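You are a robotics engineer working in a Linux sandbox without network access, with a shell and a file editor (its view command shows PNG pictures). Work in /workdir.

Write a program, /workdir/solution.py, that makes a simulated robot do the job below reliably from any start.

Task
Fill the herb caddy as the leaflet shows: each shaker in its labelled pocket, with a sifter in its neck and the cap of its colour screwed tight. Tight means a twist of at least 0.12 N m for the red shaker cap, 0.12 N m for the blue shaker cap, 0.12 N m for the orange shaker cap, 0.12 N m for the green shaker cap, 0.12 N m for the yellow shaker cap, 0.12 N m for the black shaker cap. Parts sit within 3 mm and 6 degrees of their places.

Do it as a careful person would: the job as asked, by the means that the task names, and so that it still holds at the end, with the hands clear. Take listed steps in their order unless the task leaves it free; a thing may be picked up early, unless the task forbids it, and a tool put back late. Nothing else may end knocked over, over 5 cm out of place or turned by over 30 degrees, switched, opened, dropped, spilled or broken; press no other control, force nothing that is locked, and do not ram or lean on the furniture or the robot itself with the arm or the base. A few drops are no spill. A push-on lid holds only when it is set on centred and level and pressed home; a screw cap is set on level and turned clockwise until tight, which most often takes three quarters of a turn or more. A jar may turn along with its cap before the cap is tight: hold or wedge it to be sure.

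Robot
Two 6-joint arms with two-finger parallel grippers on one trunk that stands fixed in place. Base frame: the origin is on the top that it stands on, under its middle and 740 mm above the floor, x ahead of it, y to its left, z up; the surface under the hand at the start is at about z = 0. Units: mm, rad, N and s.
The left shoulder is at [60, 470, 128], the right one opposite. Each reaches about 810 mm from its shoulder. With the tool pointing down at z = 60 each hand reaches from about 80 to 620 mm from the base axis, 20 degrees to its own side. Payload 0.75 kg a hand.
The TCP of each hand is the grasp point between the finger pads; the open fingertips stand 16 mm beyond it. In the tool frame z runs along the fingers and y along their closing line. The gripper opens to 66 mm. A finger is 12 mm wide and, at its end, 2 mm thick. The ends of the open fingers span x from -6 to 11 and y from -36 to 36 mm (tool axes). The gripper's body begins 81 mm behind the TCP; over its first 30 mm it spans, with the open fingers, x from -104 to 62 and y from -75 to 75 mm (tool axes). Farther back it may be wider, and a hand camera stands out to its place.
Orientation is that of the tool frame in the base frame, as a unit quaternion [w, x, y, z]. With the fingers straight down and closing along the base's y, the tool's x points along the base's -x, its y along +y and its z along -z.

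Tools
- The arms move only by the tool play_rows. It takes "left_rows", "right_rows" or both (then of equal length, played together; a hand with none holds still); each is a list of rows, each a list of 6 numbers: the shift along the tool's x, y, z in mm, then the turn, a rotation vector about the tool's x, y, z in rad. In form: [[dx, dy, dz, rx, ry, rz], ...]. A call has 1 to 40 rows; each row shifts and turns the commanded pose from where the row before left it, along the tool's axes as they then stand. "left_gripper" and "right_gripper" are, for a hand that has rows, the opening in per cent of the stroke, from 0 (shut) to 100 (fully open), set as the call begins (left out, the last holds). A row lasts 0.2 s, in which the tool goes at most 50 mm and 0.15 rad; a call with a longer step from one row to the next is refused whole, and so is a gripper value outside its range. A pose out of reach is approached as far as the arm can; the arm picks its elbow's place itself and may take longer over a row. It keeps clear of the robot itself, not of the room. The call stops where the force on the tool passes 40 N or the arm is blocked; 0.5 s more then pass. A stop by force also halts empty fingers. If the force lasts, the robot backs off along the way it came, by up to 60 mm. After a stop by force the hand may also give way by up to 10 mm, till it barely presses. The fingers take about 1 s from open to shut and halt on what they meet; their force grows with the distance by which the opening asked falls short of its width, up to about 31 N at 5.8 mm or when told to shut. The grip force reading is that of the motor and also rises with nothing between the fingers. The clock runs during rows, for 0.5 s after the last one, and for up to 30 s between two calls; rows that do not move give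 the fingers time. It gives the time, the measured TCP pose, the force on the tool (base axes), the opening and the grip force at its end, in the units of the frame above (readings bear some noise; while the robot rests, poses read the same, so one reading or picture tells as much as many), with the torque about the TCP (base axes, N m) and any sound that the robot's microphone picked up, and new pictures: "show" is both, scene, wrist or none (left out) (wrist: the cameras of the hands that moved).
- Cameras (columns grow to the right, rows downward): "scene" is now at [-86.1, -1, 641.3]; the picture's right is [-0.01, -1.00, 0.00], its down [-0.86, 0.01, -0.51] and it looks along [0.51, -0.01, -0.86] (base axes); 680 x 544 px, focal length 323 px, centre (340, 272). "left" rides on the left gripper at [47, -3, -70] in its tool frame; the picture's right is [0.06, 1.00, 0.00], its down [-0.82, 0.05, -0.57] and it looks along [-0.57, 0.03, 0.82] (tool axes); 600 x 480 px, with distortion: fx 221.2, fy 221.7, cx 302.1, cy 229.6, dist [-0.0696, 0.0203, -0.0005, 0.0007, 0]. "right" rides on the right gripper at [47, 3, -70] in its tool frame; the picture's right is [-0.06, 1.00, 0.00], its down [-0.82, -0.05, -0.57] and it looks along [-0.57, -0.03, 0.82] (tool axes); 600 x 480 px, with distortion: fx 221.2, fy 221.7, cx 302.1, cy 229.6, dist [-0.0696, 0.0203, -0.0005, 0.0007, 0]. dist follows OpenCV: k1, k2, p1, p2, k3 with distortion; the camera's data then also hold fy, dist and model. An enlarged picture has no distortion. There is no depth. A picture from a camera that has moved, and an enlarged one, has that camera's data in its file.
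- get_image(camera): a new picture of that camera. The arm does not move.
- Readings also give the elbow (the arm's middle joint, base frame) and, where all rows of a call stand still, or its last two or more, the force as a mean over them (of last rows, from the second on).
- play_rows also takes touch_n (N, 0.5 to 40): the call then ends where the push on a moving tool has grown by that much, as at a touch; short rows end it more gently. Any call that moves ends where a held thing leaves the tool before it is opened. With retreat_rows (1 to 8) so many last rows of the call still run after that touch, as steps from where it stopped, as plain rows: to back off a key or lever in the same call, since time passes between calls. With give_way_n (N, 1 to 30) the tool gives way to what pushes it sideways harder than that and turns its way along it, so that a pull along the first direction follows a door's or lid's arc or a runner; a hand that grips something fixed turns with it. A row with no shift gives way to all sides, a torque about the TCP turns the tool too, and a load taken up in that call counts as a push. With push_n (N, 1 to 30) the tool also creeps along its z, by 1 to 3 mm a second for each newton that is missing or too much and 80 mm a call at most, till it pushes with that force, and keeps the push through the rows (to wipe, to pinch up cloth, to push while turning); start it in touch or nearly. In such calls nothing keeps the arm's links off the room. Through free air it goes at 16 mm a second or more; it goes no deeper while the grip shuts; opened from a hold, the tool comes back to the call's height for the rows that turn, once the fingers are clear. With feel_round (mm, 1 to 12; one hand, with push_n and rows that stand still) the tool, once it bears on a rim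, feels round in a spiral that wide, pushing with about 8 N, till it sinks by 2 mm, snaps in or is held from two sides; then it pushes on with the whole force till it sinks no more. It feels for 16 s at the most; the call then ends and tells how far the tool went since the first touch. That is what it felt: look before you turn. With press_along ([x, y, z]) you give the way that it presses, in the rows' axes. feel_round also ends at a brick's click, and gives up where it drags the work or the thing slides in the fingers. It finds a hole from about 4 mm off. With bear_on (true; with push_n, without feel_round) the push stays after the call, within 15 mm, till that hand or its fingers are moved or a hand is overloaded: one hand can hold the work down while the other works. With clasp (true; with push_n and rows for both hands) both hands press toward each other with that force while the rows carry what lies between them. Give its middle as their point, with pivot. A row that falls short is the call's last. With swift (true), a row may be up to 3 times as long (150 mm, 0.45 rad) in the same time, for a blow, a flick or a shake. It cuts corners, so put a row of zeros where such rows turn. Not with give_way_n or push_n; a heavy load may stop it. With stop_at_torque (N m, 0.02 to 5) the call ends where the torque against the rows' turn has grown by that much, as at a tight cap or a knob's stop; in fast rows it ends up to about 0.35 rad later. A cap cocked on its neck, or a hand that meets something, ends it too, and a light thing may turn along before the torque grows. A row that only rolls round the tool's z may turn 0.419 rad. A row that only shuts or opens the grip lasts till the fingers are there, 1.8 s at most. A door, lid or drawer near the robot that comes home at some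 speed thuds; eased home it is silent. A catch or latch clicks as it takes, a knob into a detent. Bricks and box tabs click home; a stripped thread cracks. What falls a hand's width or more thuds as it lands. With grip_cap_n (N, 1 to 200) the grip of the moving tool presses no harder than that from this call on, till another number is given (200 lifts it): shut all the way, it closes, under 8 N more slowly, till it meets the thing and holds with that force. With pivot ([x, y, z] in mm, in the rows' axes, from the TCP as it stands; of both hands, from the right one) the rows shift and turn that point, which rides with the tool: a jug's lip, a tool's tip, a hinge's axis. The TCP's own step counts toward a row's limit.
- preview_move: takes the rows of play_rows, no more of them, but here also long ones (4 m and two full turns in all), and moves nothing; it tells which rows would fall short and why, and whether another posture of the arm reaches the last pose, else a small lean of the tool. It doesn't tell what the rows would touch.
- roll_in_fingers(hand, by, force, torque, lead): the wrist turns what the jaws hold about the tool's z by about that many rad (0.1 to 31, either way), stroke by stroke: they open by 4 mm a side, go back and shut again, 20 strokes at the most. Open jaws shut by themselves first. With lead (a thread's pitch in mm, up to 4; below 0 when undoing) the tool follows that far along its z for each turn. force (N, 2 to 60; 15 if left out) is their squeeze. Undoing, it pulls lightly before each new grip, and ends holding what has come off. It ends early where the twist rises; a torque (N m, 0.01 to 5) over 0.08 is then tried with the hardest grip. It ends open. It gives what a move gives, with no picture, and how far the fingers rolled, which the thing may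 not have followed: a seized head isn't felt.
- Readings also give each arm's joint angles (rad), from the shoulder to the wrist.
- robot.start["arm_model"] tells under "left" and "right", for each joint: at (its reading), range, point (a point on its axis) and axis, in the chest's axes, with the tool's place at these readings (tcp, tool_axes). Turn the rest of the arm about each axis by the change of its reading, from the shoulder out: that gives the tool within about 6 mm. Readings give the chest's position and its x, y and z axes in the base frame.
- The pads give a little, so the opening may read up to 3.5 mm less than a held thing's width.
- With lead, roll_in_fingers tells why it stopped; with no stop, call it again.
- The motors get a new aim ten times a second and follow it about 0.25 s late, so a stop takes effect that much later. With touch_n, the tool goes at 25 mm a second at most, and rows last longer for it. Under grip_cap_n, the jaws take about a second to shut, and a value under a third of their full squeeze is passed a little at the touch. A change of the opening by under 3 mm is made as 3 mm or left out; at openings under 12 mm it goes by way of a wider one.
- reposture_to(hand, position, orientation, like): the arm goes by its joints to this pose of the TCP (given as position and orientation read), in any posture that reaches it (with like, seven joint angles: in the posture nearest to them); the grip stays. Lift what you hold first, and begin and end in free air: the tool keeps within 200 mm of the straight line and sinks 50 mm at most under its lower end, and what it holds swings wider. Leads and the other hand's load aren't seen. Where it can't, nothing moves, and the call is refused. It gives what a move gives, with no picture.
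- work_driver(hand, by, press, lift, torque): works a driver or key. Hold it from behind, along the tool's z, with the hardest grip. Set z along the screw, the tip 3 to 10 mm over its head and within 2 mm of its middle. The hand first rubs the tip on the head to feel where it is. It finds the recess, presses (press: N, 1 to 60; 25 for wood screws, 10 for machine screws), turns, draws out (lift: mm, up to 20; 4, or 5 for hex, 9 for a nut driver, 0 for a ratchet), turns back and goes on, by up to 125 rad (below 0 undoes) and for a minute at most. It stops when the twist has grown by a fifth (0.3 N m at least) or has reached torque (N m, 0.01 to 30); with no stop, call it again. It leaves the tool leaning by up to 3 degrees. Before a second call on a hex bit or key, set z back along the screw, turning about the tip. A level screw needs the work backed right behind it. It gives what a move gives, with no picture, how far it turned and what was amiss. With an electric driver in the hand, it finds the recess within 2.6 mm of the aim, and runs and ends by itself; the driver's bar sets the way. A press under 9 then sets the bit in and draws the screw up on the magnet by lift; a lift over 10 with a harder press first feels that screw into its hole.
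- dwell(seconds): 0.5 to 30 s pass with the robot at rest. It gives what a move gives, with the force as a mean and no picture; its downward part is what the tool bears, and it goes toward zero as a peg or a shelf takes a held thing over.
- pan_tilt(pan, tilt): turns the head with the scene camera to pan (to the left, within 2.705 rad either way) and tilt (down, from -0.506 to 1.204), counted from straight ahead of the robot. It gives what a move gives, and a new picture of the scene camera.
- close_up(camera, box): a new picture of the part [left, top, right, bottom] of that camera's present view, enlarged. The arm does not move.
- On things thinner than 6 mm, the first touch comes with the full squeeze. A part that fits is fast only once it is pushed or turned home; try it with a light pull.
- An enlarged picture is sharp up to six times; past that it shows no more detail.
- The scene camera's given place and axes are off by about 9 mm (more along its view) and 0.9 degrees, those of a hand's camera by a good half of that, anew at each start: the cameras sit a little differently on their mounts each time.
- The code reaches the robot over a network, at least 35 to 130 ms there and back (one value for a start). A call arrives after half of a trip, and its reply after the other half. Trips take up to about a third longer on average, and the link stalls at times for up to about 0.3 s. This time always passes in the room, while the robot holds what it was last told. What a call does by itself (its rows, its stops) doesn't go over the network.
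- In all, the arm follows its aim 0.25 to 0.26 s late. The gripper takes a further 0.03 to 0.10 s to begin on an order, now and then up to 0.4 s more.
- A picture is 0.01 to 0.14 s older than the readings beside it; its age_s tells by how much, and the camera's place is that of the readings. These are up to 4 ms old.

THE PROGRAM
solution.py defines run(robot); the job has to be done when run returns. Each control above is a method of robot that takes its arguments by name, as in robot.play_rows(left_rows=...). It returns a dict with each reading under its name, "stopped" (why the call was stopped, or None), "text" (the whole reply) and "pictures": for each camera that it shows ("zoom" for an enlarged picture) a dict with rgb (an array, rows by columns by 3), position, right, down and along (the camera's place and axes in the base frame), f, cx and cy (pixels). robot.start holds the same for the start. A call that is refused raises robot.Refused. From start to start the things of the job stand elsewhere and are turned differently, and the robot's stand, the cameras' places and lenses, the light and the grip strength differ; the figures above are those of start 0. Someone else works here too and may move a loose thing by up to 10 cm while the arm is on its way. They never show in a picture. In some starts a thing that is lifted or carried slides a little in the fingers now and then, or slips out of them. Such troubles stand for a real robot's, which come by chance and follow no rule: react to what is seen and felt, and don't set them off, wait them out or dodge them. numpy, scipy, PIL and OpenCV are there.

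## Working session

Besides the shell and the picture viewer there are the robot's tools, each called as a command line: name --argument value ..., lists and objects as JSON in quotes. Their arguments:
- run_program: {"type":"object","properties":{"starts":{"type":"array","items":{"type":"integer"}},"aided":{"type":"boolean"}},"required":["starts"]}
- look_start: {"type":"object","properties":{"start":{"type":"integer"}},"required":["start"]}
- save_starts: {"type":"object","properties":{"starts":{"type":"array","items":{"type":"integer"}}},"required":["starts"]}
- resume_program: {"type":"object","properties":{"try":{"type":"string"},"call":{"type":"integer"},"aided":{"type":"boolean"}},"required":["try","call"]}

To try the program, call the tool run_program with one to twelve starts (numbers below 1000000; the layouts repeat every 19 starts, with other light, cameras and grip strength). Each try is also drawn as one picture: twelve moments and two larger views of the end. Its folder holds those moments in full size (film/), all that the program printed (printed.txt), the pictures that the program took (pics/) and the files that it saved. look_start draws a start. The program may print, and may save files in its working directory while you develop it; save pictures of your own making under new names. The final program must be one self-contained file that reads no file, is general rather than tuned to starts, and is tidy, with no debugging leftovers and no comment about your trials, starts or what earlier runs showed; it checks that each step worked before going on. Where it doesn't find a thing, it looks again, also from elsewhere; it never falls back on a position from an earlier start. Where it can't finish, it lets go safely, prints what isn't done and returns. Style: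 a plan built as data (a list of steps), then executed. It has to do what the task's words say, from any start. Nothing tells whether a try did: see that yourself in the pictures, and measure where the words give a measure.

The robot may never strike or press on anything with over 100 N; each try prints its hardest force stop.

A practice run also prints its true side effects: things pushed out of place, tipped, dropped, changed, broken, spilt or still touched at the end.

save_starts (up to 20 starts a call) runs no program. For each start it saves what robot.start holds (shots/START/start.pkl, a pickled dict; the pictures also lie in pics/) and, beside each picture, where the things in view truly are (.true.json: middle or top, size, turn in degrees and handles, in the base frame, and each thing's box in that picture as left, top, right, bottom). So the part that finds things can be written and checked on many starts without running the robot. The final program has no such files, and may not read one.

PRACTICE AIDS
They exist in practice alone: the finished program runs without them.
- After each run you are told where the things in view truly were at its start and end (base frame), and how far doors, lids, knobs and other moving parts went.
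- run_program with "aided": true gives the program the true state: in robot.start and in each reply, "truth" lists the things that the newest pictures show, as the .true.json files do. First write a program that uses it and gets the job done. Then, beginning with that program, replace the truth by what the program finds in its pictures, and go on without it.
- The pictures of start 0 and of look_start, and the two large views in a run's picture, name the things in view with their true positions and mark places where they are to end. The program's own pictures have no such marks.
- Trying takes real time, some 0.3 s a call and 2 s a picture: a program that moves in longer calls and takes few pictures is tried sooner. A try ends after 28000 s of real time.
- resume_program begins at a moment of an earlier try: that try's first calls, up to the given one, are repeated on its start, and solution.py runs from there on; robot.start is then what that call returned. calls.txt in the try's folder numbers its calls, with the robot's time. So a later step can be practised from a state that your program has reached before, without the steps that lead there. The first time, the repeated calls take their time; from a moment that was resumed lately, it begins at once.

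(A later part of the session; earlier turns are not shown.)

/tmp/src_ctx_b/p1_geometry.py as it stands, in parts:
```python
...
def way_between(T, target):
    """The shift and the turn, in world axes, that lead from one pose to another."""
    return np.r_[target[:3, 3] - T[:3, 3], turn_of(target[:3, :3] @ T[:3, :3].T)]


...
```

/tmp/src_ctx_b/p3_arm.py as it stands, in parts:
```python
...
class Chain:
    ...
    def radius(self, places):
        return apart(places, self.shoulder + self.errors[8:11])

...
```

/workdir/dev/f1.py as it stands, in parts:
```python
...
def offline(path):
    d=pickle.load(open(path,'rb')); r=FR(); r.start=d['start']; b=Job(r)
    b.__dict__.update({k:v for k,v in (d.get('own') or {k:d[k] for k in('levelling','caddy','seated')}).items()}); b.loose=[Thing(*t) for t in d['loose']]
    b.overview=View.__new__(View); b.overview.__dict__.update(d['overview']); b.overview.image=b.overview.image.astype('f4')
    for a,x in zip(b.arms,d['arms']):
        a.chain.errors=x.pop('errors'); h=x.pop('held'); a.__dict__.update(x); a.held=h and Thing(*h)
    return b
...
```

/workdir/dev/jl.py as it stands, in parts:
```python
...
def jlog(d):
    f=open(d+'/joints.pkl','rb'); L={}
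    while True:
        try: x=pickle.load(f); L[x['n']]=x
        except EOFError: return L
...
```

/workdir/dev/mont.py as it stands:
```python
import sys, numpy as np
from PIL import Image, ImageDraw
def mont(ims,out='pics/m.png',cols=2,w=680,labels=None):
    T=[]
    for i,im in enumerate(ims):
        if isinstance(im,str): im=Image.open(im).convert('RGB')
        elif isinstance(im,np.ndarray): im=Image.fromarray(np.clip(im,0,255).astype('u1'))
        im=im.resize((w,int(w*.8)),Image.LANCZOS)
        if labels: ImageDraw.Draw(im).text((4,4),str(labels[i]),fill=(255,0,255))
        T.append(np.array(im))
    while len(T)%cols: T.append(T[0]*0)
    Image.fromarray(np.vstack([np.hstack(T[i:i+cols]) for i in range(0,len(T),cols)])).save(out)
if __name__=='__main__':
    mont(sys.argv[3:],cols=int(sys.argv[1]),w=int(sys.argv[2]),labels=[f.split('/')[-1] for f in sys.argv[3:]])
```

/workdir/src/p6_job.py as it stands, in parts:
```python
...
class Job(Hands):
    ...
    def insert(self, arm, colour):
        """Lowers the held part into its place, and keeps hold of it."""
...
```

```bash
cd /workdir && cat src/p6_job.py; cat dev/sum.sh dev/fv.py dev/jl.py dev/f1.py
```

```text
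# ------------------------------------------------------------------ the job

# Each part's way in: how far above its place the last look is taken and the rim is met, and how far
# past its place it is pressed.
Entry = namedtuple("Entry", "view rim press")
ENTRIES = {"shaker": Entry(40.0, CADDY_TOP - POCKET_FLOOR, 3.0), "sifter": Entry(32.0, SHAKER_TOP - NECK, 4.0),
           "cap": Entry(35.0, SIFTER_TOP, 4.0)}
EASY_REACH, WORKING_REACH, LONGEST_SLIDE = 549.0, 557.0, 42.0
# Twists as the wrist reads them, its own friction included; 0.12 N m is asked for.
FIRM, TIGHT = 0.18, 0.3
# How far the wrist rolls, and how far a tight cap is turned back to square its shaker in the pocket.
WRIST_STOP, POCKET_PLAY = 2.85, 0.125


class Job(Hands):
    """The steps of the plan; each can be called again after a trouble."""

    def __init__(self, robot):
        super().__init__(robot)
        self.slid = np.zeros(3)
        self.doubted = None
        self.tight = set()

    def reach_to(self, places):
        """How far the nearer arm has to reach to each place."""
        return np.min([arm.chain.radius(places) for arm in self.arms], 0)

    # -- the caddy

    def best_slide(self):
        """The shift over bare table that brings the caddy's open pockets within easy reach."""
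        pockets = np.array([self.pocket(colour)[:3, 3] for colour in POCKETS if colour not in self.tight])
        ring = grid(*[np.linspace(-half - 7, half + 7, 25) for half in CADDY_HALF])
        ring = carried(self.caddy, at_height(np.vstack([ring[0], ring[-1], ring[:, 0], ring[:, -1]]), 0))
        eye = self.overview.camera[:3, 3]

        def cost(shift):
            swept = np.vstack([ring + shift, ring + shift / 2])
            swept = swept[np.minimum(self.caddy_gap(swept), self.caddy_gap(swept + (eye - swept) * CADDY_TOP / eye[2])) > 4]
            blocked = shift.any() and not self.bare(swept).all()
            return 10 * max(self.reach_to(pockets + shift).max() - EASY_REACH, 0) + np.linalg.norm(shift) + 1e4 * blocked

        shifts = at_height(grid(np.arange(-42, 1, 3), np.arange(-42, 43, 3)).reshape(-1, 2), 0)
        return min((shift for shift in shifts if np.linalg.norm(self.slid + shift) <= LONGEST_SLIDE), key=cost)

    def draw_caddy_near(self):
        """Slides the caddy a little, if a pocket is beyond both arms' reach, by a wall or a shaker in it."""
        if all(self.reach_to(self.pocket(colour)[:3, 3]) < WORKING_REACH for colour in POCKETS if colour not in self.tight):
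            return
        shift = self.best_slide()
        if np.linalg.norm(shift) < 5:
            return
        if ("shaker", "red") in self.seated:
            handle = standing((*POCKETS["red"], POCKET_FLOOR + GRASPS["shaker"].height))
        else:
            handle = standing((*np.mean([POCKETS["red"], POCKETS["black"]], 0), CADDY_TOP - 13 + TIP))
        arm = self.use(self.nearer_arm(carried(self.caddy, handle[:3, 3])))
        own = min((0, np.pi), key=lambda own: abs(arm.chain.roll_for(self.caddy[:3, 3], yaw_of(self.caddy) + own)))
        handle = handle @ pointing_down(3 * heading(own), own)
        for height in (SAFE_HEIGHT + 20, handle[2, 3] + 30):
            arm.travel(raised(self.caddy @ handle, height), SAFE_HEIGHT, 56)
            self.check_caddy(arm)
        arm.move(self.caddy @ handle, speed=12)
        arm.grip(0)
        if not 33 < arm.opening < 46:
            raise Trouble("the fingers did not close on the caddy")
        before, tool = self.caddy, arm.tool
        lead = shift
        for _ in range(5):
            arm.move(shifted(tool, lead), speed=5, free=False)
            left = shift - at_height(arm.tool[:3, 3] - tool[:3, 3], 0)
            if left @ shift < 2.5 * np.linalg.norm(shift):
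                break
            lead = lead + 0.7 * left
        self.caddy = shifted(before, at_height(arm.tool[:3, 3] - tool[:3, 3], 0))
        self.slid += at_height(self.caddy[:3, 3] - before[:3, 3], 0)
        self.let_go(arm)
        self.check_caddy(arm)

    # -- bringing a part

    def locate(self, kind, colour):
        """The loose things that can serve as this part; looks again, then from the hands, if there is none."""
        colour = None if kind == "sifter" else colour
        for look in (list, self.survey, self.search):
            look()
            things = [thing for thing in self.loose if thing[:2] == (kind, colour)]
            if things:
                return things
        raise Trouble(f"no {kind} is to be found")

    def fetch(self, kind, colour):
        """Takes a part into a hand that reaches its pocket, by way of the table if it lies too far off."""
        self.draw_caddy_near()
        pocket = self.pocket(colour)[:3, 3]
        able = [arm for arm in self.arms if arm.chain.radius(pocket) < WORKING_REACH] or [self.nearer_arm(pocket)]

        def taker(thing):
            arms = [arm for arm in able if arm.chain.radius(place_of(thing)) < PICKING_REACH]
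            return min(arms or self.arms, key=lambda arm: arm.chain.radius(place_of(thing)))

        holder = next((arm for arm in self.arms if arm.held), None)
        if holder is None:
            things = self.locate(kind, colour)
            takers = [taker(thing) for thing in things]
            thing = min(things, key=lambda thing: (taker(thing) not in able, -takers.count(taker(thing)),
                                                   apart(place_of(thing), pocket)))
            holder = taker(thing)
            self.pick(holder, thing)
        for _ in range(3):
            if holder in able and not askew(holder.held):
                return self.use(holder)
            thing = self.set_down(holder, self.arms)
            holder = taker(thing)
            self.pick(holder, thing)
        raise Trouble(f"the {kind} cannot be brought to its place")

    # -- putting it in

    def seat_for(self, kind, colour):
        if kind == "shaker":
            return self.pocket(colour)
        return standing(carried(self.caddy @ self.seated["shaker", colour], NECK * UP))

    def check_shaker(self, arm, colour):
        """Measures where a shaker stands in its pocket, if enough of it shows."""
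        shaker = self.caddy @ self.seated["shaker", colour]
        view = self.towards(arm, arm.look(carried(shaker, 1.2 * body_of("shaker"))), shaker[:3, 3])
        fit = find_near(view, "shaker", colour, shaker, 2, IN_POCKET)
        if fit is not None:
            seat = inverse(self.caddy) @ fit.pose
            self.seated["shaker", colour] = standing(at_height(seat[:3, 3], POCKET_FLOOR), yaw_of(seat))

    def insert(self, arm, colour):
        """Lowers the held part into its place, and keeps hold of it."""
        kind = arm.held.kind
        place = self.seat_for(kind, colour)
        yaw = self.carry(arm, place, ENTRIES[kind].view, place[:3, 3] - self.caddy[:3, 3])
        for attempt in range(4):
            self.check_caddy(arm)
            if kind != "shaker":
                self.check_shaker(arm, colour)
            if not self.check_held(arm) or askew(arm.held):
                raise Trouble(f"the {kind} does not sit well in the fingers")
            place = self.seat_for(kind, colour)
            if self.lower(arm, place, self.wind_up(arm) if kind == "cap" else yaw, feel=attempt > 0):
                self.seated[kind, colour] = inverse(self.caddy) @ standing(place[:3, 3], yaw_of(arm.tool @ arm.held.pose))
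                return
            arm.relax()
            arm.move(raised(arm.tool, self.holding(arm, place, yaw, ENTRIES[kind].view)[2, 3]), speed=10, free=False)
            arm.move(self.holding(arm, place, yaw, ENTRIES[kind].view))
        raise Trouble(f"the {kind} does not go in")

    def lower(self, arm, place, yaw, feel):
        """Centres the held part over the rim and lets it in, if need be by feeling round; True if it is home."""
        entry, foot = ENTRIES[arm.held.kind], arm.held.pose[:3, 3]

        def below(height):
            here = (arm.tool @ arm.held.pose)[:3, 3]
            return here[2] < place[2, 3] + height and apart(here, place[:3, 3]) < 4

        hover = self.holding(arm, place, yaw, entry.rim + 4)
        arm.move(hover, speed=10)
        arm.settle(hover, foot, level=0.6)
        arm.settle(self.holding(arm, place, yaw, entry.rim - 7), foot, tries=1, free=False)
        if feel and not below(entry.rim - 3):
            arm.let_feel(arm.rows([STILL] * 3, push_n=10, feel_round=3))
            arm.relax()
        if not below(entry.rim - 3):
            return False
        arm.move(self.holding(arm, place, yaw, -entry.press), speed=6, free=False)
        if arm.held.kind != "shaker":
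            self.check_held(arm)
        return below(3.5)

    def confirm(self, arm, kind, colour):
        """Looks whether a part that has been let go sits in its place; missed there twice, it counts as loose."""
        seen = self.fit_caddy(arm, arm.look(), on_table(self.caddy), NEAR_BY)
        self.caddy = self.caddy if seen is None else seen
        place = self.caddy @ self.seated[kind, colour]
        try:
            seen = self.sight(arm, Thing(kind, colour, place), 10, STANDING if kind == "shaker" else LYING).pose
            if apart(seen[:3, 3], place[:3, 3]) > 4 or seen[2, 3] > place[2, 3] + 3.5:
                raise Trouble(f"the {kind} does not sit in its place")
        except Trouble:
            if self.doubted == (kind, colour):
                del self.seated[kind, colour]
                self.tight.discard(colour)
            self.doubted = (kind, colour) if (kind, colour) in self.seated else None
            self.seek_caddy(arm)
            raise
        return seen

    def put_in(self, kind, colour):
        if (kind, colour) not in self.seated:
            arm = self.fetch(kind, colour)
            self.insert(arm, colour)
            self.let_go(arm)
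        else:
            arm = self.hover_over(colour)
        self.confirm(arm, kind, colour)

    def hover_over(self, colour):
        pocket = self.pocket(colour)[:3, 3]
        arm = self.use(self.nearer_arm(pocket))
        roll = np.clip(arm.chain.roll_for(pocket, bearing(pocket - self.caddy[:3, 3])), -FULL_ROLL, FULL_ROLL)
        yaw = bearing(pocket - arm.chain.shoulder) + roll
        arm.travel(pointing_down(at_height(pocket, SAFE_HEIGHT), yaw), SAFE_HEIGHT, STROKE)
        return arm

    # -- screwing a cap

    def wind_up(self, arm):
        """Rolls the free hand back as far as it goes; gives its heading."""
        arm.roll(-FULL_ROLL - arm.wrist, 0.35)
        return yaw_of(arm.tool)

    def nip_up(self, arm):
        """Turns on in small steps, reading the twist at rest; True once it is well over what is asked."""
        firm = 0
        for step in range(16):
            if arm.wrist > WRIST_STOP + 0.06 or step > 5 and not firm:
                break
            arm.roll(0.025, 0.025)
            firm += arm.twist > FIRM
            if firm >= (2 if arm.twist > TIGHT else 8):
                return True
        return False

    def twist(self, arm, colour):
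        """Turns a gripped cap until it is tight or the wrist can go no farther, and lets go of it."""
        for _ in range(5):
            if arm.wrist > WRIST_STOP - 0.05 or not fingers_on(arm, "cap"):
                break
            arm.roll(min(3.8, WRIST_STOP - arm.wrist), 0.1, THREAD_PITCH, stop_at_torque=0.1)
            if (arm.reply["stopped"] or arm.twist > FIRM) and self.nip_up(arm):
                self.tight.add(colour)
                arm.roll(-POCKET_PLAY, 0.05)
                break
        self.let_go(arm)

    def screw_on(self, colour):
        if ("cap", colour) not in self.seated:
            arm = self.fetch("cap", colour)
            self.insert(arm, colour)
            arm.held = None
            self.twist(arm, colour)
        else:
            arm = self.hover_over(colour)
        for _ in range(4):
            seen = self.confirm(arm, "cap", colour)
            if colour in self.tight:
                return
            self.close_on(arm, Thing("cap", colour, standing(seen[:3, 3])), self.wind_up(arm))
            self.twist(arm, colour)
        raise Trouble("the cap does not get tight")

    # -- troubles and the end

    def recover(self, afresh):
        """Frees the hands and looks at everything anew; a thing still held is set down only to start afresh."""
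        for arm in self.arms:
            if arm.held and fingers_on(arm, arm.held.kind):
                arm.move(raised(arm.tool, SAFE_HEIGHT - TIP + arm.load[:, 2].max()), speed=20, free=False)
            else:
                self.let_go(arm)
        self.survey()
        if afresh:
            self.clear_hands()

    def clear_hands(self):
        """Leaves both hands empty and clear of the work."""
        for arm in self.arms:
            if arm.held:
                self.set_down(arm, [arm])
            self.park(arm)


ORDER = ("orange", "red", "green", "blue", "black", "yellow")
Step = namedtuple("Step", "words action arguments")
PLAN = ([Step("find the caddy and its parts", Job.survey, ())]
        + [Step(f"calibrate the {side} arm", Job.calibrate, (side,)) for side in ("right", "left")]
        + [Step("look for any part that the head did not find", Job.search, ())]
        + [Step(f"stand the {colour} shaker in its pocket", Job.put_in, ("shaker", colour)) for colour in ORDER]
        + [Step(f"put a sifter in the {colour} shaker", Job.put_in, ("sifter", colour)) for colour in ORDER]
        + [Step(f"screw the {colour} cap tight", Job.screw_on, (colour,)) for colour in ORDER]
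        + [Step("clear the hands", Job.clear_hands, ())])
ATTEMPTS = 7


def carry_out(job, step):
    """Tries a step, again after each trouble; True once it has worked."""
    for attempt in range(ATTEMPTS):
        try:
            if attempt:
                job.recover(afresh=attempt > 1)
            step.action(job, *step.arguments)
            return True
        except (Trouble, job.robot.Refused) as trouble:
            print(f"{step.words}: {trouble}")
    return False


def run(robot):
    job = Job(robot)
    for number, step in enumerate(PLAN):
        if not carry_out(job, step):
            carry_out(job, PLAN[-1])
            print("Not done: " + "; ".join(step.words for step in PLAN[number:-1]))
            return
    print("The caddy is filled.")
#!/bin/bash
# short account of each try of a run
for d in /workdir/runs/$1_*; do echo "== ${d##*/}"; grep -v '^    \|^STEP\|^  caddy' $d/out.txt | cut -c1-170 | uniq -c | sed 's/^ *1 //' ; grep '!!' $d/out.txt | cut -c1-${2:-130} | head -12; done
from ol import *
def fit(f):
    d=pickle.load(open(f,'rb')); v=View.__new__(View); v.__dict__.update(d['view']); v.image=v.image.astype('f4'); v.clear=v.clear.astype('f4'); d['view']=v; return d
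if __name__=='__main__':
    ims=[];lab=[]
    for f in sys.argv[1:]:
        d=fit(f if '/' in f else glob.glob('runs/%s_start%s/fit_%04d_*.pkl'%(*f.split(':')[:2],int(f.split(':')[2])))[0]); T=d['fit'][0] if d['fit'] else d['guess']
        ims.append(overlay(d['view'],[(d['kind'],d['colour'],T)])); lab.append(f+(' none' if not d['fit'] else ' %.2f'%d['fit'][1]))
    mont(ims,cols=3 if len(ims)>4 else 2,w=600,labels=lab)
from f1 import *
def jlog(d):
    f=open(d+'/joints.pkl','rb'); L={}
    while True:
        try: x=pickle.load(f); L[x['n']]=x
        except EOFError: return L
def ps(T): return '%s y%.1f t%.1f'%(T[:3,3],np.degrees(yaw_of(T)),np.degrees(tilt_of(T)))
if __name__=='__main__':
    d='runs/'+sys.argv[1]; L=jlog(d); b=offline(d+'/state_04.pkl')
    for n in range(int(sys.argv[2]),int(sys.argv[3])+1):
        if n in L:
            x=L[n]; a=[a for a in b.arms if a.side==x['side']][0]
            print(n,x['side'],ps(a.chain.true_pose(x['joints'])),'dq',1000*(x['joints']-x['before']).round(3),'aim-q',1000*(x['aim']-x['joints']).round(3),'F',x['F'])
from ol import *
class FR:
    Refused=Exception
def offline(path):
    d=pickle.load(open(path,'rb')); r=FR(); r.start=d['start']; b=Job(r)
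    b.__dict__.update({k:v for k,v in (d.get('own') or {k:d[k] for k in('levelling','caddy','seated')}).items()}); b.loose=[Thing(*t) for t in d['loose']]
    b.overview=View.__new__(View); b.overview.__dict__.update(d['overview']); b.overview.image=b.overview.image.astype('f4')
    for a,x in zip(b.arms,d['arms']):
        a.chain.errors=x.pop('errors'); h=x.pop('held'); a.__dict__.update(x); a.held=h and Thing(*h)
    return b
def topmap(b,z=0):
    G=at_height(grid(np.arange(600,-120,-2),np.arange(600,-600,-2)),z)
    im=np.clip(b.overview.sample(b.overview.pixels(G)),0,255).astype('u1')
    return G,np.ascontiguousarray(im)
def px(p): return (int((600-p[1])/2),int((600-p[0])/2))
if __name__=='__main__':
    ims=[];lab=[]
    for f in sys.argv[1:]:
        b=offline(f); G,im=topmap(b); o=b.open_table(G)
        im[(o>32)&(o<37)]=(0,160,0); im[o==0]=(im[o==0]*.6).astype('u1')
        t0=time.time()
        P,room=b.free_places(b.arms); p=P[room.argmax()]; cv2.circle(im,px(p),14,(255,0,0),2); print(f,'relay',p,room.max())
        for a in b.arms:
            t0=time.time(); p,yaw=b.turning_place(a); print('  turn',a.side,p,np.degrees(yaw).round(),'r',a.chain.radius(p).round(),'%.1fs'%(time.time()-t0))
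            cv2.circle(im,px(p),14,(0,0,255),2); cv2.line(im,px(p),px(p+80*heading(yaw)),(0,0,255),2)
        ims.append(im); lab.append(f[5:])
    mont(ims,cols=3,w=600,labels=lab)
```

```bash
cd /workdir && cat dev/ol.py | head -50; python3 - <<'P'
import sys; sys.path.insert(0,'dev')
from jl import *
np.set_printoptions(precision=1,suppress=True,linewidth=220)
L=jlog('runs/034_start101')
for n,x in L.items():
    if x['side']=='right' and 380<n<540:
        print(n,x['rows'],x['o'],'q',x['joints'].round(2).tolist(),'dq',1000*(x['joints']-x['before']).round(3),'aim-q',1000*(x['aim']-x['joints']).round(3),'lag',1000*x['lag'],x['lost'],x['stopped'])
P
```

```text
import sys,glob,json,pickle,time; sys.path.insert(0,'/workdir/dev')
from PIL import Image
from mont import mont
import os
for f in sorted(glob.glob('/workdir/src/p*.py')): exec(compile(open(f).read(),f,'exec'))
np.set_printoptions(precision=2, suppress=True, linewidth=170)
def load(f):
    d=json.load(open(f[:-4]+'.json')); d['rgb']=np.array(Image.open(f).convert('RGB')); return d
def overlay(view,items,zoom=1,crop=None,reach=1.0):
    im=np.clip(view.image*(0.6+0.4*view.clear[...,None]),0,255).astype('u1')
    o=np.zeros(2)
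    if crop is not None:
        pts=np.vstack([view.pixels(carried(T,body_of(k))) for k,c,T in items]); m=(pts.min(0)+pts.max(0))/2; h=max(np.ptp(pts[:,0])/2,np.ptp(pts[:,1])/1.6)*crop
        o=m-[h,h*.8]; zoom=340/h
        im=cv2.warpAffine(im,np.array([[zoom,0,-o[0]*zoom],[0,zoom,-o[1]*zoom]]),(680,544),flags=cv2.INTER_CUBIC)
    for k,c,T in items:
        for e in KINDS[k].outline(carried(inverse(T),view.camera[:3,3]),c):
            if not len(e.points): continue
            tg,n,found,vis,sc=trace(view,T,e,reach); here=view.pixels(carried(T,e.points))
            for a,b,f,v in zip(here,tg,found,vis):
                good=f and np.linalg.norm(a-b)<max(.9,.45*sc[0])
                cv2.circle(im,tuple(np.round((a-o)*zoom).astype(int).tolist()),2 if crop else 1,(0,255,255) if good else (255,0,255) if v else (90,90,255),-1)
    return im
def views(f):
    L=pickle.load(open(f,'rb'))
    for d in L:
        v=View.__new__(View); v.__dict__.update(d['view']); v.image=v.image.astype('f4'); v.clear=v.clear.astype('f4'); d['view']=v
    return L
522 22 {} q [1.42, 0.82, 0.61, -0.05, 1.63, -0.87] dq [ 1102.  1146. -1323.    -7.   127.  -911.] aim-q [  1. -38.  36.   5. -24.  -1.] lag [-3.5  1.4 -5.   1.7 -1.9 -4.9] False None
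524 5 {} q [1.4, 0.86, 0.82, 0.0, 1.44, -0.92] dq [ -17.   13.  246.   51. -216.  -44.] aim-q [ -2. -22.  22.   7. -15.  -9.] lag [-3.  -3.6  0.   3.3 -6.6 -3.2] False None
526 5 {} q [1.4, 0.84, 0.89, -0.01, 1.34, -0.92] dq [   5.  -30.   99.   -9. -106.    3.] aim-q [  9. -28.  35.   1. -23.   1.] lag [-2.  -4.6  4.   3.5 -8.  -4.1] False None
527 2 {} q [1.4, 0.84, 0.88, -0.01, 1.34, -0.92] dq [-3.  1. -7.  0.  0. -2.] aim-q [  3. -29.  16.   4. -11.  -2.] lag [  0.2  -0.8   9.    3.6 -11.1  -3.6] False None
528 1 {} q [1.4, 0.84, 0.87, -0.01, 1.35, -0.92] dq [-2.  4. -7.  0.  5. -1.] aim-q [  5. -33.  23.   4. -16.  -1.] lag [  0.2  -0.8   9.    3.6 -11.1  -3.6] False None
529 6 {} q [1.39, 0.83, 0.62, -0.01, 1.6, -0.92] dq [  -5.  -14. -256.   -2.  246.    5.] aim-q [  5. -78.  46.   6. -24.   1.] lag [  0.2  -0.8   9.    3.6 -11.1  -3.6] False None
533 24 {} q [0.32, -0.32, 1.94, -0.05, 1.5, 0.04] dq [-1070. -1156.  1326.   -35.   -98.   955.] aim-q [-15. -22.   2.   7.   3. -13.] lag [  0.2  -0.8   9.    3.6 -11.1  -3.6] False None
```

```bash
cd /workdir && python3 - <<'P'
import sys; sys.path.insert(0,'dev')
from jl import *
np.set_printoptions(precision=1,suppress=True,linewidth=220)
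L=jlog('runs/034_start101')
xs=[x for n,x in L.items() if x['side']=='right' and n<540]
for x in xs[-24:-5]:
    n=x['n']
    print(n,x['rows'],x['o'],'q',x['joints'].round(2).tolist(),'dq',1000*(x['joints']-x['before']).round(3),'aim-q',1000*(x['aim']-x['joints']).round(3),'lag',1000*x['lag'],x['lost'],x['stopped'])
P
grep -n ' right ' runs/034_start101/moves.txt | awk -F: '{print $2}' | awk '$1>280 && $1<535' | cut -c1-170 | tail -22; sed -n '1,5p' runs/034_start101/calls.txt | cut -c1-300
```

```text
335 2 {} q [0.92, 0.74, 0.84, -0.04, 1.54, 1.17] dq [ 0.  8.  9.  0. -7.  4.] aim-q [ -2.  -2. -11.   2.   6.   3.] lag [-2.  -1.4 -1.8  1.9 -1.3 -3.1] False None
336 2 {} q [0.91, 0.74, 0.84, -0.04, 1.54, 1.17] dq [-2.  4. -4.  0.  3.  0.] aim-q [ -0. -31.   2.   2.  -4.  -3.] lag [-2.  -1.4 -1.8  1.9 -1.3 -3.1] False None
337 5 {} q [0.91, 0.75, 0.72, -0.04, 1.65, 1.17] dq [   0.    5. -112.    0.  108.   -5.] aim-q [ -2. -12.  -9.   2.  -1.   2.] lag [-2.  -1.4 -1.8  1.9 -1.3 -3.1] False None
338 2 {} q [0.91, 0.74, 0.75, -0.04, 1.63, 1.17] dq [  0.  -9.  23.   7. -19.   0.] aim-q [  1. -37.  -3.  -0.  -2.   5.] lag [-2.  -1.4 -1.8  1.9 -1.3 -3.1] False None
342 4 {} q [0.91, 0.72, 0.86, -0.04, 1.52, 1.17] dq [  -0.  -19.  109.   -7. -103.    2.] aim-q [  2. -37.  -3.  -3.  -2.   4.] lag [-1.8 -0.7 -3.7  0.7 -0.9 -1.8] False None
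343 2 {} q [0.91, 0.72, 0.86, -0.04, 1.53, 1.18] dq [0. 0. 0. 3. 5. 7.] aim-q [ -1. -26.  -5.   4.  -5.   2.] lag [-1.5 -0.2 -5.   0.6 -0.3 -1. ] False None
344 2 {} q [0.91, 0.72, 0.86, -0.04, 1.52, 1.17] dq [  0.   0.   0.  -2. -11.  -7.] aim-q [ -1. -26.  -5.   3.  -2.  -2.] lag [-1.5 -0.2 -5.   0.7 -1.6 -0.9] False None
345 2 {} q [0.91, 0.72, 0.86, -0.04, 1.52, 1.17] dq [ 0. -1.  0.  0.  0.  0.] aim-q [ -1. -25.  -5.   6.  -1.  -8.] lag [-1.5 -0.2 -5.   1.2 -0.8 -0.4] False None
346 2 {} q [0.91, 0.72, 0.86, -0.04, 1.52, 1.17] dq [0. 0. 0. 6. 6. 0.] aim-q [ -1. -26.  -5.   1.  -1.  -2.] lag [-1.5  0.  -5.   1.7 -0.8 -1.6] False None
347 2 {} q [0.91, 0.72, 0.86, -0.04, 1.53, 1.18] dq [ 0.  0.  0. -7.  3.  7.] aim-q [ -1. -26.  -5.   1.  -5.   1.] lag [-1.5  0.  -5.   0.8 -1.6 -1.6] False None
348 2 {} q [0.91, 0.72, 0.86, -0.04, 1.52, 1.17] dq [ 0.  0. -1.  1. -2. -5.] aim-q [ -1. -26.  -4.   7.  -9.  -4.] lag [-1.5  0.  -5.   1.6 -2.3 -1.6] False None
349 2 {} q [0.91, 0.73, 0.86, -0.04, 1.52, 1.17] dq [ 0. 15. -2.  7. -7.  0.] aim-q [-1. -8. -3.  0. -6. -2.] lag [-1.5  0.  -4.8  2.1 -3.3 -1.7] False None
350 3 {} q [0.92, 0.72, 0.88, -0.04, 1.49, 1.18] dq [  2. -12.  28.  -8. -26.   2.] aim-q [  0. -36.  14.  -1. -17.   0.] lag [-1.5  0.  -4.8  2.1 -3.3 -1.7] False None
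352 2 {} q [0.92, 0.72, 0.89, -0.04, 1.49, 1.18] dq [-0.  1. -2.  1.  2. -1.] aim-q [ -1. -27.  -3.   1.  -6.  -1.] lag [-1.5  0.  -4.8  2.1 -3.3 -1.7] False None
353 1 {} q [0.92, 0.72, 0.89, -0.04, 1.49, 1.18] dq [0. 0. 0. 0. 1. 0.] aim-q [ -1. -27.  -3.   1.  -7.  -1.] lag [-1.5  0.  -4.8  2.1 -3.3 -1.7] False None
354 3 {} q [0.92, 0.72, 0.82, -0.04, 1.56, 1.18] dq [  0.   0. -68.   1.  70.   0.] aim-q [ -1. -12. -35.   1.  20.  -2.] lag [-1.5  0.  -4.8  2.1 -3.3 -1.7] False None
357 20 {} q [0.32, -0.33, 1.93, -0.04, 1.5, 0.04] dq [ -597. -1041.  1110.     4.   -57. -1138.] aim-q [-12. -20.   0.   4.   5. -17.] lag [-1.5  0.  -4.8  2.1 -3.3 -1.7] False None
522 22 {} q [1.42, 0.82, 0.61, -0.05, 1.63, -0.87] dq [ 1102.  1146. -1323.    -7.   127.  -911.] aim-q [  1. -38.  36.   5. -24.  -1.] lag [-3.5  1.4 -5.   1.7 -1.9 -4.9] False None
524 5 {} q [1.4, 0.86, 0.82, 0.0, 1.44, -0.92] dq [ -17.   13.  246.   51. -216.  -44.] aim-q [ -2. -22.  22.   7. -15.  -9.] lag [-3.  -3.6  0.   3.3 -6.6 -3.2] False None
337 512.5 play right 5 {} [403.4, -40.0, 137.5] q7 1.168 F [-0.2, 0.3, 1.2] Mz 0.0 op 33.9 30.9  
338 513.4 play right 2 {} [402.5, -39.4, 135.6] q7 1.168 F [11.5, 15.0, 2.8] Mz 0.02 op 33.9 30.8  
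342 515.1 play right 4 {} [403.8, -39.9, 113.9] q7 1.171 F [10.7, 13.3, 2.1] Mz -0.01 op 33.9 31.1  
343 516.1 play right 2 {} [402.3, -40.6, 113.6] q7 1.178 F [-4.9, -5.5, -3.2] Mz 0.0 op 33.9 31.0  
344 517.0 play right 2 {} [403.8, -39.0, 114.1] q7 1.171 F [1.7, 3.3, -1.2] Mz -0.03 op 33.9 31.4  
345 518.0 play right 2 {} [403.9, -38.9, 114.2] q7 1.171 F [1.6, 2.2, -0.8] Mz -0.02 op 33.9 31.1  
346 518.9 play right 2 {} [402.7, -39.4, 114.0] q7 1.171 F [-1.4, -2.0, -2.7] Mz 0.03 op 33.9 30.9  
347 519.9 play right 2 {} [403.3, -40.8, 114.4] q7 1.178 F [-2.3, -2.8, -2.5] Mz -0.02 op 33.9 30.4  
348 520.8 play right 2 {} [403.5, -40.1, 114.7] q7 1.173 F [-2.2, -2.1, -2.4] Mz -0.05 op 33.9 31.1  
349 521.8 play right 2 {} [403.6, -38.4, 106.7] q7 1.173 F [-5.2, -6.5, -1.5] Mz -0.02 op 33.9 31.3  
350 523.0 play right 3 {} [403.4, -38.3, 105.6] q7 1.175 F [7.8, 10.7, 3.9] Mz 0.02 op 33.9 31.5  
352 524.0 play right 2 {} [403.4, -38.3, 105.7] q7 1.175 F [7.3, 10.1, 2.4] Mz 0.01 op 33.9 30.9  
353 525.0 play right 1 {'right_gripper'
354 526.1 play right 3 {} [402.6, -38.9, 126.3] q7 1.175 F [-3.9, -5.6, -3.0] Mz 0.06 op 47.0 0.0  
357 530.9 play right 20 {} [316.0, -394.0, 221.2] q7 0.038 F [6.2, 2.5, 2.6] Mz -0.03 op 47.0 0.1  
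522 772.3 play right 22 {'right_gripper'
524 778.8 play right 5 {'right_gripper'
526 780.5 play right 5 {} [158.3, 95.3, 38.4] q7 -0.92 F [1.1, 7.9, 12.6] Mz 0.01 op 56.3 1.2  
527 781.4 play right 2 {} [159.9, 96.5, 38.7] q7 -0.922 F [-2.2, -12.3, 0.2] Mz 0.0 op 56.0 0.0  
528 782.4 play right 1 {'right_gripper'
529 784.1 play right 6 {} [165.1, 99.3, 124.6] q7 -0.918 F [0.6, 0.8, -3.7] Mz 0.04 op 65.9 0.0  
533 792.4 play right 24 {} [314.5, -394.3, 217.5] q7 0.037 F [5.9, 2.3, 2.8] Mz 0.01 op 65.9 0.1  
1 0.9 s reposture_to
2 5.2 s play_rows
3 6.0 s reposture_to
4 8.1 s play_rows
5 8.2 s get_image
```

```bash
cd /workdir && cat > dev/g1.py <<'P'
from jl import *
np.set_printoptions(precision=1,suppress=True,linewidth=220)
import collections
for s in range(100,112):
    L=jlog('runs/034_start%d'%s)
    for side in('right','left'):
        xs=[x for x in L.values() if x['side']==side]
        d=np.array([way_between(x['Traw'],x['read'])*[1,1,1,1000,1000,1000] for x in xs])
        # parking residual
        pk=[x for x in xs if abs(x['joints'][2]-1.93)<.1 and x['rows']>8 and not x['lost']]
        print(s,side,'read-model',d.mean(0),d.std(0),' park j1 aim-q',[int(1000*(x['aim']-x['joints'])[0]) for x in pk])
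P
python3 dev/g1.py
```

```text
100 right read-model [-0.2 -0.2  0.1 -0.  -0.3 -0.4] [0.3 0.3 0.3 1.2 1.  1.1]  park j1 aim-q [-7, -2, 4, 3, 3, 2, -2, -1, -3, 0, -4, -1]
100 left read-model [-0.  -0.3  0.1  0.1  0.1 -0.4] [0.3 0.3 0.4 1.2 1.1 1.1]  park j1 aim-q [-6, -2, 0, -8, 1, -1, -1, -7, -4, -2, -3]
101 right read-model [-0.1 -0.3  0.  -0.1  0.  -0.3] [0.3 0.3 0.3 1.2 1.1 1.1]  park j1 aim-q [-4, -2, -3, -5, -12, -14, 1, 0, -4, -4, -4, -2]
101 left read-model [-0.  -0.3 -0.  -0.1 -0.1 -0.5] [0.3 0.3 0.3 1.1 1.  1.2]  park j1 aim-q [-1, 5, 1, 4, 2, 9, -4, -1, -1, -1, -2, -1, 0, -4]
102 right read-model [ 0.2 -0.1  0.   0.1 -0.1 -0.1] [0.3 0.2 0.3 1.2 1.1 1.2]  park j1 aim-q [-3, 0, -2, -4, -4, 3, 0, -2, -4, 1, -5, -8, 4, -14, -14, -13, -19]
102 left read-model [ 0.1 -0.1 -0.   0.2 -0.  -0.1] [0.3 0.2 0.4 1.2 1.1 1.1]  park j1 aim-q [-2, -3, 4, 0, 3, 1, 0, 7, 1, 0, -3, -3, -5, -1, -2, -4, 1, -2]
103 right read-model [-0.   0.1 -0.  -0.  -0.   0.1] [0.3 0.2 0.3 1.1 1.1 1.1]  park j1 aim-q [-4, -1, -3, -5, -7, 0, -6, -6, -4, -6, -4, -3]
103 left read-model [ 0.   0.1 -0.1  0.1 -0.   0.1] [0.3 0.2 0.3 1.1 1.1 1.1]  park j1 aim-q [-4, -8, -5, 0, -4, -1, -5, -6, -8, -1, -9]
104 right read-model [-0.2 -0.1 -0.   0.2 -0.1 -0.6] [0.3 0.2 0.3 1.1 0.9 1.3]  park j1 aim-q [-2, -7, -6, -8, 1, 2, 1, -5, -1, -10, -5]
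104 left read-model [-0.1 -0.1 -0.2  0.  -0.  -0.4] [0.3 0.2 0.3 1.1 1.1 1.1]  park j1 aim-q [-1, -3, -1, 0, -2, -3, -2, 0, -6, 6, -4, 1, -8, 5, -1]
105 right read-model [ 0.2 -0.3 -0.  -0.3  0.  -0.5] [0.2 0.2 0.3 0.9 1.2 0.9]  park j1 aim-q [-3, 0, -2, -1]
105 left read-model [ 0.2 -0.2  0.  -0.1 -0.3 -0.2] [0.3 0.2 0.3 1.1 1.1 1.1]  park j1 aim-q [-2, -6, -6, 0]
106 right read-model [-0.   0.1  0.  -0.1  0.2  0.1] [0.3 0.2 0.3 1.2 1.  1. ]  park j1 aim-q [-6, 1, -5, -11]
106 left read-model [-0.   0.  -0.   0.1 -0.1 -0.7] [0.3 0.2 0.4 1.1 1.  1. ]  park j1 aim-q [0, -6, 0]
107 right read-model [-0.2 -0.2 -0.1  0.3 -0.2 -0.2] [0.3 0.3 0.3 1.1 1.1 1. ]  park j1 aim-q [-5, -6, -4, -8, -8, -6, 0, -3, 0, -2, -2, -7, 0, -5]
107 left read-model [-0.1 -0.3 -0.1 -0.2 -0.1 -0.3] [0.3 0.2 0.4 1.1 1.1 1.1]  park j1 aim-q [-3, -1, -1, 3, -3, 5, -4, 0, 1, -5, 3, 0, 5]
108 right read-model [-0.1 -0.2 -0.1 -0.3  1.1  0.3] [0.2 0.2 0.3 1.  1.1 0.9]  park j1 aim-q [-6, -1]
108 left read-model [ 0.  -0.1  0.2 -0.4 -0.2 -0.6] [0.3 0.2 0.3 1.1 1.  1.2]  park j1 aim-q [0, -1, -7, 3, -3, -8, -1, -5]
109 right read-model [ 0.  -0.3 -0.   0.2  0.1 -0.6] [0.3 0.3 0.3 1.1 1.2 0.9]  park j1 aim-q [-3, -5, -7, -10, -2, -7, -1, 0, -4]
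109 left read-model [ 0.1 -0.2 -0.  -0.1 -0.1 -0.3] [0.3 0.3 0.4 1.3 1.  1.2]  park j1 aim-q [-4, -9, -3, -7, -10, -3, -1, 0, 4, -8, -4, 7, -6]
110 right read-model [ 0.  -0.1 -0.   0.   0.  -0.1] [0.3 0.3 0.3 1.2 1.  1.2]  park j1 aim-q [-3, -7, 1, 1, -3, -6, 0, -5, -5, 6, 0, -10, -1, 4]
110 left read-model [-0.  -0.1 -0.   0.1  0.2  0. ] [0.3 0.3 0.3 1.1 1.  1.1]  park j1 aim-q [-9, 0, -3, 0, 1, -5, -4, 0, 3, -6, 0]
111 right read-model [-0.  -0.1 -0.2 -0.1  0.  -0.4] [0.3 0.3 0.4 1.1 1.3 1.1]  park j1 aim-q [-8, -3, -6]
111 left read-model [-0.1  0.  -0.1  0.  -0.1  0.1] [0.3 0.3 0.4 1.1 1.2 1.1]  park j1 aim-q [-8, -3, 0, -6, 1]
```

```bash
cd /workdir && cat > dev/g2.py <<'P'
from jl import *
np.set_printoptions(precision=1,suppress=True,linewidth=220)
run,side,a,b=sys.argv[1],sys.argv[2],int(sys.argv[3]),int(sys.argv[4])
L=jlog('runs/'+run); B=offline('runs/'+run+'/state_04.pkl'); ch=[x for x in B.arms if x.side==side][0].chain
rep=[int(l.split()[0]) for l in open('runs/'+run+'/moves.txt') if ' repo '+side in l]
xs=[x for x in L.values() if x['side']==side]
last=0
for x in xs:
    dq=x['joints']-x['before']
    if any(last<r<x['n'] for r in rep) and a<x['n']<b: print('   --sync')
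    last=x['n']
    if not a<x['n']<b or (np.abs(dq[[0,1,2,4]])>.008).sum()<3 or x['o']: continue
    exp=USUAL_LAG+LAG_PER_MM*ch.radius(x['T'][:3,3])+DEAD_BAND*np.sign(dq)
    r=exp-(x['aim']-x['joints'])
    print(x['n'],x['rows'],x['held'],x['T'][:3,3],'q3 %.2f'%x['joints'][2],'cart',(x['J']@r)*[1,1,1,1000,1000,1000])
P
python3 dev/g2.py 034_start101 right 200 640
```

```text
201 3 shaker [ 450.7 -293.4   74.3] q3 1.67 cart [-0.6 -1.3 -1.  -7.3  3.4  6.1]
202 40 shaker [150.6  95.5  86.2] q3 0.65 cart [  0.8   0.2  -3.2 -23.7   2.3  -1. ]
205 5 shaker [151.8  95.7  63.3] q3 0.73 cart [-0.2  0.9  2.6  1.6  1.5  2.6]
209 5 None [153.6  95.5 130.4] q3 0.64 cart [ 2.9  0.8 -0.6 -5.   2.4  1.8]
210 24 None [ 315.9 -396.   221.6] q3 1.93 cart [  1.8   0.3   4.2  -2.3 -11.3   2.3]
255 8 None [ 302.5 -226.4  129.9] q3 1.92 cart [-2.8 -0.   0.3  0.6  2.6  5.5]
257 4 None [ 307.  -227.1   42.8] q3 2.05 cart [ 0.7 -1.3  1.5 -5.   0.2 -1.4]
259 3 None [ 307.5 -224.5   27. ] q3 2.07 cart [ 2.   0.   0.8 -4.  -0.2  5.3]
264 3 sifter [ 306.6 -225.8   42.8] q3 2.06 cart [ 0.9 -1.1  1.5  0.2 -5.8 -0.7]
265 31 sifter [244.3 -26.4 134.2] q3 1.28 cart [ 0.2  0.2  0.6 -0.3 -1.   2.1]
279 5 sifter [243.9 -26.3 134.5] q3 1.26 cart [-0.5 -1.2  0.5 -7.   2.6  2.9]
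284 4 sifter [245.7 -25.2 114.5] q3 1.29 cart [ 1.3  0.1  2.2  2.9 -4.5 -3.5]
   --sync
294 3 None [244.1 -26.4 130.3] q3 1.26 cart [-0.6 -0.1  0.   0.5  3.9  5.2]
297 28 None [ 310.8 -298.2  132. ] q3 2.06 cart [ 1.1  1.3  1.4  1.7 -9.1 -0.4]
299 4 None [ 310.2 -296.7   42.3] q3 2.23 cart [ 0.8  2.  -0.4 -0.3 -1.2 -0.3]
301 3 None [ 309.8 -296.5   27.9] q3 2.26 cart [ 1.   1.4  0.6 -1.7 -0.6 -1.2]
303 3 sifter [ 309.2 -297.9   44.7] q3 2.24 cart [ 0.2  0.   2.6 -2.3 -0.7 -5.3]
304 37 sifter [324.6 -35.7 134.3] q3 1.11 cart [-0.4  0.1  0.5 -2.5  0.3  2.2]
311 3 sifter [325.7 -34.7 103.4] q3 1.20 cart [ 1.6  0.   5.3  2.7 -2.1 -1.6]
315 3 None [326.4 -34.5 130.3] q3 1.13 cart [ 1.  -1.1 -0.9 -1.8  4.5  0.6]
318 29 None [ 292.5 -359.3  133.1] q3 2.21 cart [  2.3   1.1   2.3   9.  -13.2  -2.4]
320 4 None [ 292.2 -356.3   42.6] q3 2.39 cart [ 1.2  1.6 -0.4 -1.9 -1.6 -1.1]
322 3 None [ 291.9 -356.7   27.4] q3 2.41 cart [ 0.6  1.8 -0.5 -2.1 -3.3 -0.2]
327 3 sifter [ 292.8 -359.    45.8] q3 2.39 cart [ 1.2 -0.3  1.  -2.3 -5.7 -4.8]
328 27 sifter [403.5 -37.4 136.2] q3 0.71 cart [ 0.2  1.1  0.3 -2.7 -1.2  1.8]
332 4 sifter [403.  -38.  112.1] q3 0.83 cart [-0.8  1.6 -2.  -0.5  2.1 -2.7]
338 2 sifter [402.4 -39.  136.1] q3 0.75 cart [-0.1 -0.3 -1.1 -0.3  3.9  3.7]
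342 4 sifter [403.7 -39.9 113.8] q3 0.86 cart [ 1.9 -1.8 -1.  -1.6  0.6 -3.2]
350 3 sifter [403.5 -38.3 105.2] q3 0.89 cart [-0.4  0.7  4.6 -0.3 -1.9 -0.9]
357 20 None [ 316.1 -393.7  221.3] q3 1.93 cart [  0.8   2.9   1.5   4.2 -13.1  -4.7]
522 22 None [154.9  95.9 132.7] q3 0.61 cart [ 1.2  2.4  0.3 -4.3 -7.2  0.9]
524 5 None [156.2  93.5  50.6] q3 0.81 cart [ 1.7  1.8  1.5  0.5 -4.2 -7.3]
526 5 None [157.7  95.3  37.7] q3 0.89 cart [ 5.5  4.9 16.1 24.1 -7.9 -8.3]
529 6 None [164.8  99.8 124. ] q3 0.62 cart [  6.8   2.9  -5.   -9.4  -6.8 -10.7]
533 24 None [ 315.1 -394.4  217.4] q3 1.94 cart [  1.4   1.8   1.6  -5.2 -14.4  -2.9]
553 15 None [142.3 -80.1 128. ] q3 1.70 cart [ 0.8  0.4 -1.2 -4.6 -0.8 -4.6]
555 4 None [144.  -80.7  46. ] q3 1.87 cart [ 3.7  1.7 -0.5 -3.8 -3.8 -6.5]
557 4 None [142.3 -79.9  18.1] q3 1.90 cart [ 2.8  1.9 -2.6 -8.6 -3.5 -7. ]
563 33 cap [325.3 -29.7 133.9] q3 1.07 cart [ 3.1  0.9 -2.9 -2.2 -1.3 -5.7]
568 4 cap [324.5 -30.1 117.5] q3 1.03 cart [ 4.1  0.4 -1.6 -4.8 -3.3 -5. ]
577 40 cap [323.8 -33.3 128.6] q3 1.09 cart [  2.    2.8  -4.5 -39.8  13.6 654.3]
578 9 cap [323.5 -35.2 129.4] q3 1.12 cart [ 1.7  0.8 -3.8 -6.3 -7.8 -4.3]
583 4 cap [319.8 -31.8 115.3] q3 1.28 cart [ 2.3  1.2 -2.5 -7.  -6.7 -5.9]
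587 4 cap [321.9 -32.5 102.1] q3 1.32 cart [  4.8   1.4  18.7  24.2 -29.6 -11.9]
   --sync
600 3 None [321.7 -33.5 137. ] q3 1.25 cart [-1.9  1.4  1.7  1.1  5.2  5. ]
603 18 None [324.7 -34.1 140.4] q3 1.25 cart [ 1.4 -1.3  1.3  3.2 -0.3 -8.6]
604 3 None [322.1 -31.9 129.3] q3 1.12 cart [-0.4 -1.8  0.8  4.1 -2.9  1.5]
606 5 None [323.1 -29.7 100.7] q3 1.14 cart [-0.5 -0.1 -0.2  5.  -2.8  4.3]
   --sync
623 3 None [325.4 -31.9 132.3] q3 1.05 cart [ 2.3 -1.5 -1.1 -4.2  3.1  4.3]
626 13 None [ 376.1 -224.7  133.4] q3 1.69 cart [-0.3  0.6  0.3  1.2 -8.4 -1.2]
628 4 None [ 375.  -223.5   54.6] q3 1.85 cart [-0.9  1.7  1.3  4.4 -2.3  3.8]
630 5 None [ 376.2 -224.3   27.2] q3 1.88 cart [ 0.7 -0.3  0.1 -5.4 -2.1 -1.6]
632 3 cap [ 375.9 -223.8   41.3] q3 1.86 cart [ 0.7  0.2 -0.9 -1.4 -2.8  2.9]
633 19 cap [397.5 -35.9 137.3] q3 0.73 cart [-2.3  0.2  0.4 -1.7  0.6  6.8]
637 13 cap [398.3 -33.8 138.6] q3 0.71 cart [ 0.9  0.5  1.8  3.7 -0.8 -1.1]
638 4 cap [402.6 -32.4 127.1] q3 0.70 cart [ 0.4  1.5  4.9 15.3 -7.6 -1.3]
```

```bash
cd /workdir && python3 dev/fv.py 034:104:260 034:104:265 034:104:281 034:109:357 034:109:362 034:109:378; grep -n -B22 -A12 'sifter does not\|sifter is not' runs/034_start104/out.txt | head -70 | cut -c1-150
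```

```text
96-      see shaker yellow w10 [-0.8  0.4  0.8  0.1 -0.1  0.2] s0.88 n98 #226
97-    confirm [ 0.8 -0.4  0.8] y-89.6 t0.2 #224-226
98-STEP 10 put a sifter in the orange shaker call 226 t 367.9 real 417
99-      see sifter None w20 [-1.8  0.4  3.3 -3.5  1.3 -1. ] s0.95 n93 #229
100-    examine ('[ 240.9 -179.5   11.4]', 'slant 4') #228-229
101-      see sifter None w8 [ 0.3  0.7 -0.9  1.9 -0.6  0.3] s1.00 n100 #231
102-    pick ('right', 'sifter', None, '[ 242.6 -180.3    1. ] y31.1 t0.0', 34.1) #226-237
103-    check_caddy [ 0.3 -0.5  0.6 -0. ] #238-239
104-      see shaker orange w2 [ 1.1  0.6  0.3 -0.   0.   0.3] s0.79 n75 #240
105-      see sifter None w8 [ 0.1 -0.4  0.9  1.1  0.1 -1.1] s0.99 n93 #241
106-    check_held [ 2.5  0.5 23.7] y60.5 t1.1 p0 #240-241
107-    lower (False, '[-0.7  0.1  4.   0.6  0.7]', 'r465') #241-246
108-    check_caddy [ 0.3 -0.3 -0.2 -0. ] #249-250
109-      see shaker orange w2 [-0.3  0.4  0.2 -0.1  0.  -0.4] s0.78 n73 #251
110-      see sifter None w8 [-0.7 -0.4 -1.8  0.  -2.5  0.1] s0.99 n92 #252
111-    check_held [ 1.7  0.6 25.5] y60.5 t2.2 p-2 #251-252
112-    FEEL 257 ['the right tool went since the first touch: [0.1, 0.1, -1.1]']
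113-      see sifter None w8 [-3.9 -0.8 -4.2  0.7 -1.7  0.3] s0.67 n64 #260
114-    check_held [-2.2  0.3 29.8] y60.1 t4.0 p-4 #259-260
115-    lower (np.True_, '[-2.3  2.7 -2.5 -1.3 -2.8]', 'r465') #252-260
116-      see sifter orange w10 NONE #265
117-    seek_caddy [317.2  -1.    0. ] y179.1 t0.0 #265-267
118:put a sifter in the orange shaker: the sifter is not where it was
119-    survey ([], []) #273-278
120-      see sifter orange w10 NONE #281
121-    seek_caddy [317.1  -0.6   0.2] y179.1 t0.1 #281-283
122:put a sifter in the orange shaker: the sifter is not where it was
123-    survey ([], [('sifter', None, '[419.6 413.   12.9]', 26)]) #289-294
124-      see sifter None w20 [-2.9  0.7  0.8 -0.1  0.3 -0.1] s1.00 n97 #296
125-    examine ('[248.1 240.7  10.2]', 'slant 0') #295-296
126-      see sifter None w8 [-0.5 -0.5  0.   0.7 -0.1  0.2] s1.00 n100 #298
127-    pick ('left', 'sifter', None, '[250.9 239.9   2.4] y30.1 t0.1', 34.1) #294-302
128-    check_caddy [ 0.2 -0.9  0.1 -0. ] #303-304
129-      see shaker orange w2 [ 0.1 -0.2 -0.  -0.2 -0.1  0.1] s0.94 n76 #305
130-      see sifter None w8 [ 2.   1.7  0.1  0.1 -0.4  7.6] s0.97 n90 #306
131-    check_held [ 5.5  0.2 22.6] y-83.0 t0.2 p0 #305-306
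132-    lower (False, '[ 0.9 -2.1 15.4 -0.6 -0.5]', 'r547') #306-316
133-    check_caddy [ 0.  -0.3  0.2 -0. ] #319-320
134-      see shaker orange w2 [-0.1 -0.3 -0.2 -0.1 -0.1  0.3] s0.80 n52 #321
135-      see sifter None w8 [ 0.1  0.   0.1  0.8 -0.9  0.8] s0.99 n92 #322
136-    check_held [ 5.6  0.3 22.6] y-83.8 t1.1 p-1 #321-322
137-    FEEL 333 ['the left tool went since the first touch: [-0.7, 2.3, 0.2]']
138-    lower (False, '[-1.8  0.2 11.3  0.5  0.5]', 'r548') #322-334
139-    check_caddy [-0.1  0.5 -0.  -0. ] #337-338
140-      see shaker orange w2 [ 0.1 -0.6 -0.1 -0.  -0.1 -0.4] s0.84 n57 #339
141-      see sifter None w8 [-0.9 -2.3 -0.8 -0.9  0.3  1.1] s0.99 n93 #340
142-    check_held [ 3.4  1.3 23.3] y-84.9 t0.7 p-0 #339-340
143-    FEEL 351 ['the left tool went since the first touch: [-0.1, 2.1, 0.6]']
144-    lower (False, '[-1.1  1.7 11.1  1.6  1.8]', 'r548') #340-352
145-    check_caddy [-0.1 -0.   0.2 -0.1] #355-356
146-      see shaker orange w2 [-0.1  0.3 -0.2 -0.2  0.   0.4] s0.85 n56 #357
147-      see sifter None w8 [-0.2 -0.4  0.2 -1.9  0.7  0.6] s1.00 n94 #358
148-    check_held [ 3.   1.4 23.2] y-85.4 t2.2 p2 #357-358
149-    FEEL 369 ['the left tool went since the first touch: [-0.1, 0.5, 0.4]']
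150-    lower (False, '[ 1.9  1.5 10.2  0.8  1.9]', 'r547') #358-370
151:put a sifter in the orange shaker: the sifter does not go in
152-    survey ([], [('sifter', None, '[ 414.3 -148.8   22.1]', 140)]) #377-382
153-      see sifter None w8 [-1.1  1.5  2.   0.4  1.  -0.1] s1.00 n93 #384
154-    check_held [ 4.8  0.6 21.3] y-85.4 t1.1 p1 #383-384
155-    touch_down ('[124.  113.6   7. ]', 'slant 0', 'pitch 1', '[-1.  -1.4  0.2  0.   0.1  0.2]') #384-386
156-    set_down [124.  113.6   0. ] y10.5 t0.0 #382-389
157-      see sifter None w20 [-0.1  1.4  0.7 -0.8 -0.1  0.8] s1.00 n96 #392
158-    examine ('[123.8 115.1   7.7]', 'slant 1') #391-392
159-      see sifter None w8 [ 0.  -0.6 -1.   0.5 -0.4  0.4] s1.00 n100 #394
160-    pick ('left', 'sifter', None, '[124.  113.6   0. ] y10.5 t0.0', 33.9) #390-399
161-    check_caddy [ 0.3 -0.1 -0.4  0.1] #400-401
162-      see shaker orange w2 [-0.3  0.  -0.3 -0.2 -0.  -0.5] s0.87 n61 #402
163-      see sifter None w8 [ 0.1 -0.3  0.2  0.1  0.  -0.6] s0.99 n91 #403
164-    check_held [ 2.8  0.3 23.3] y-89.9 t0.3 p-0 #402-403
165-    lower (False, '[ 0.2 -1.5 14.2 -0.4 -0.6]', 'r548') #403-413
```

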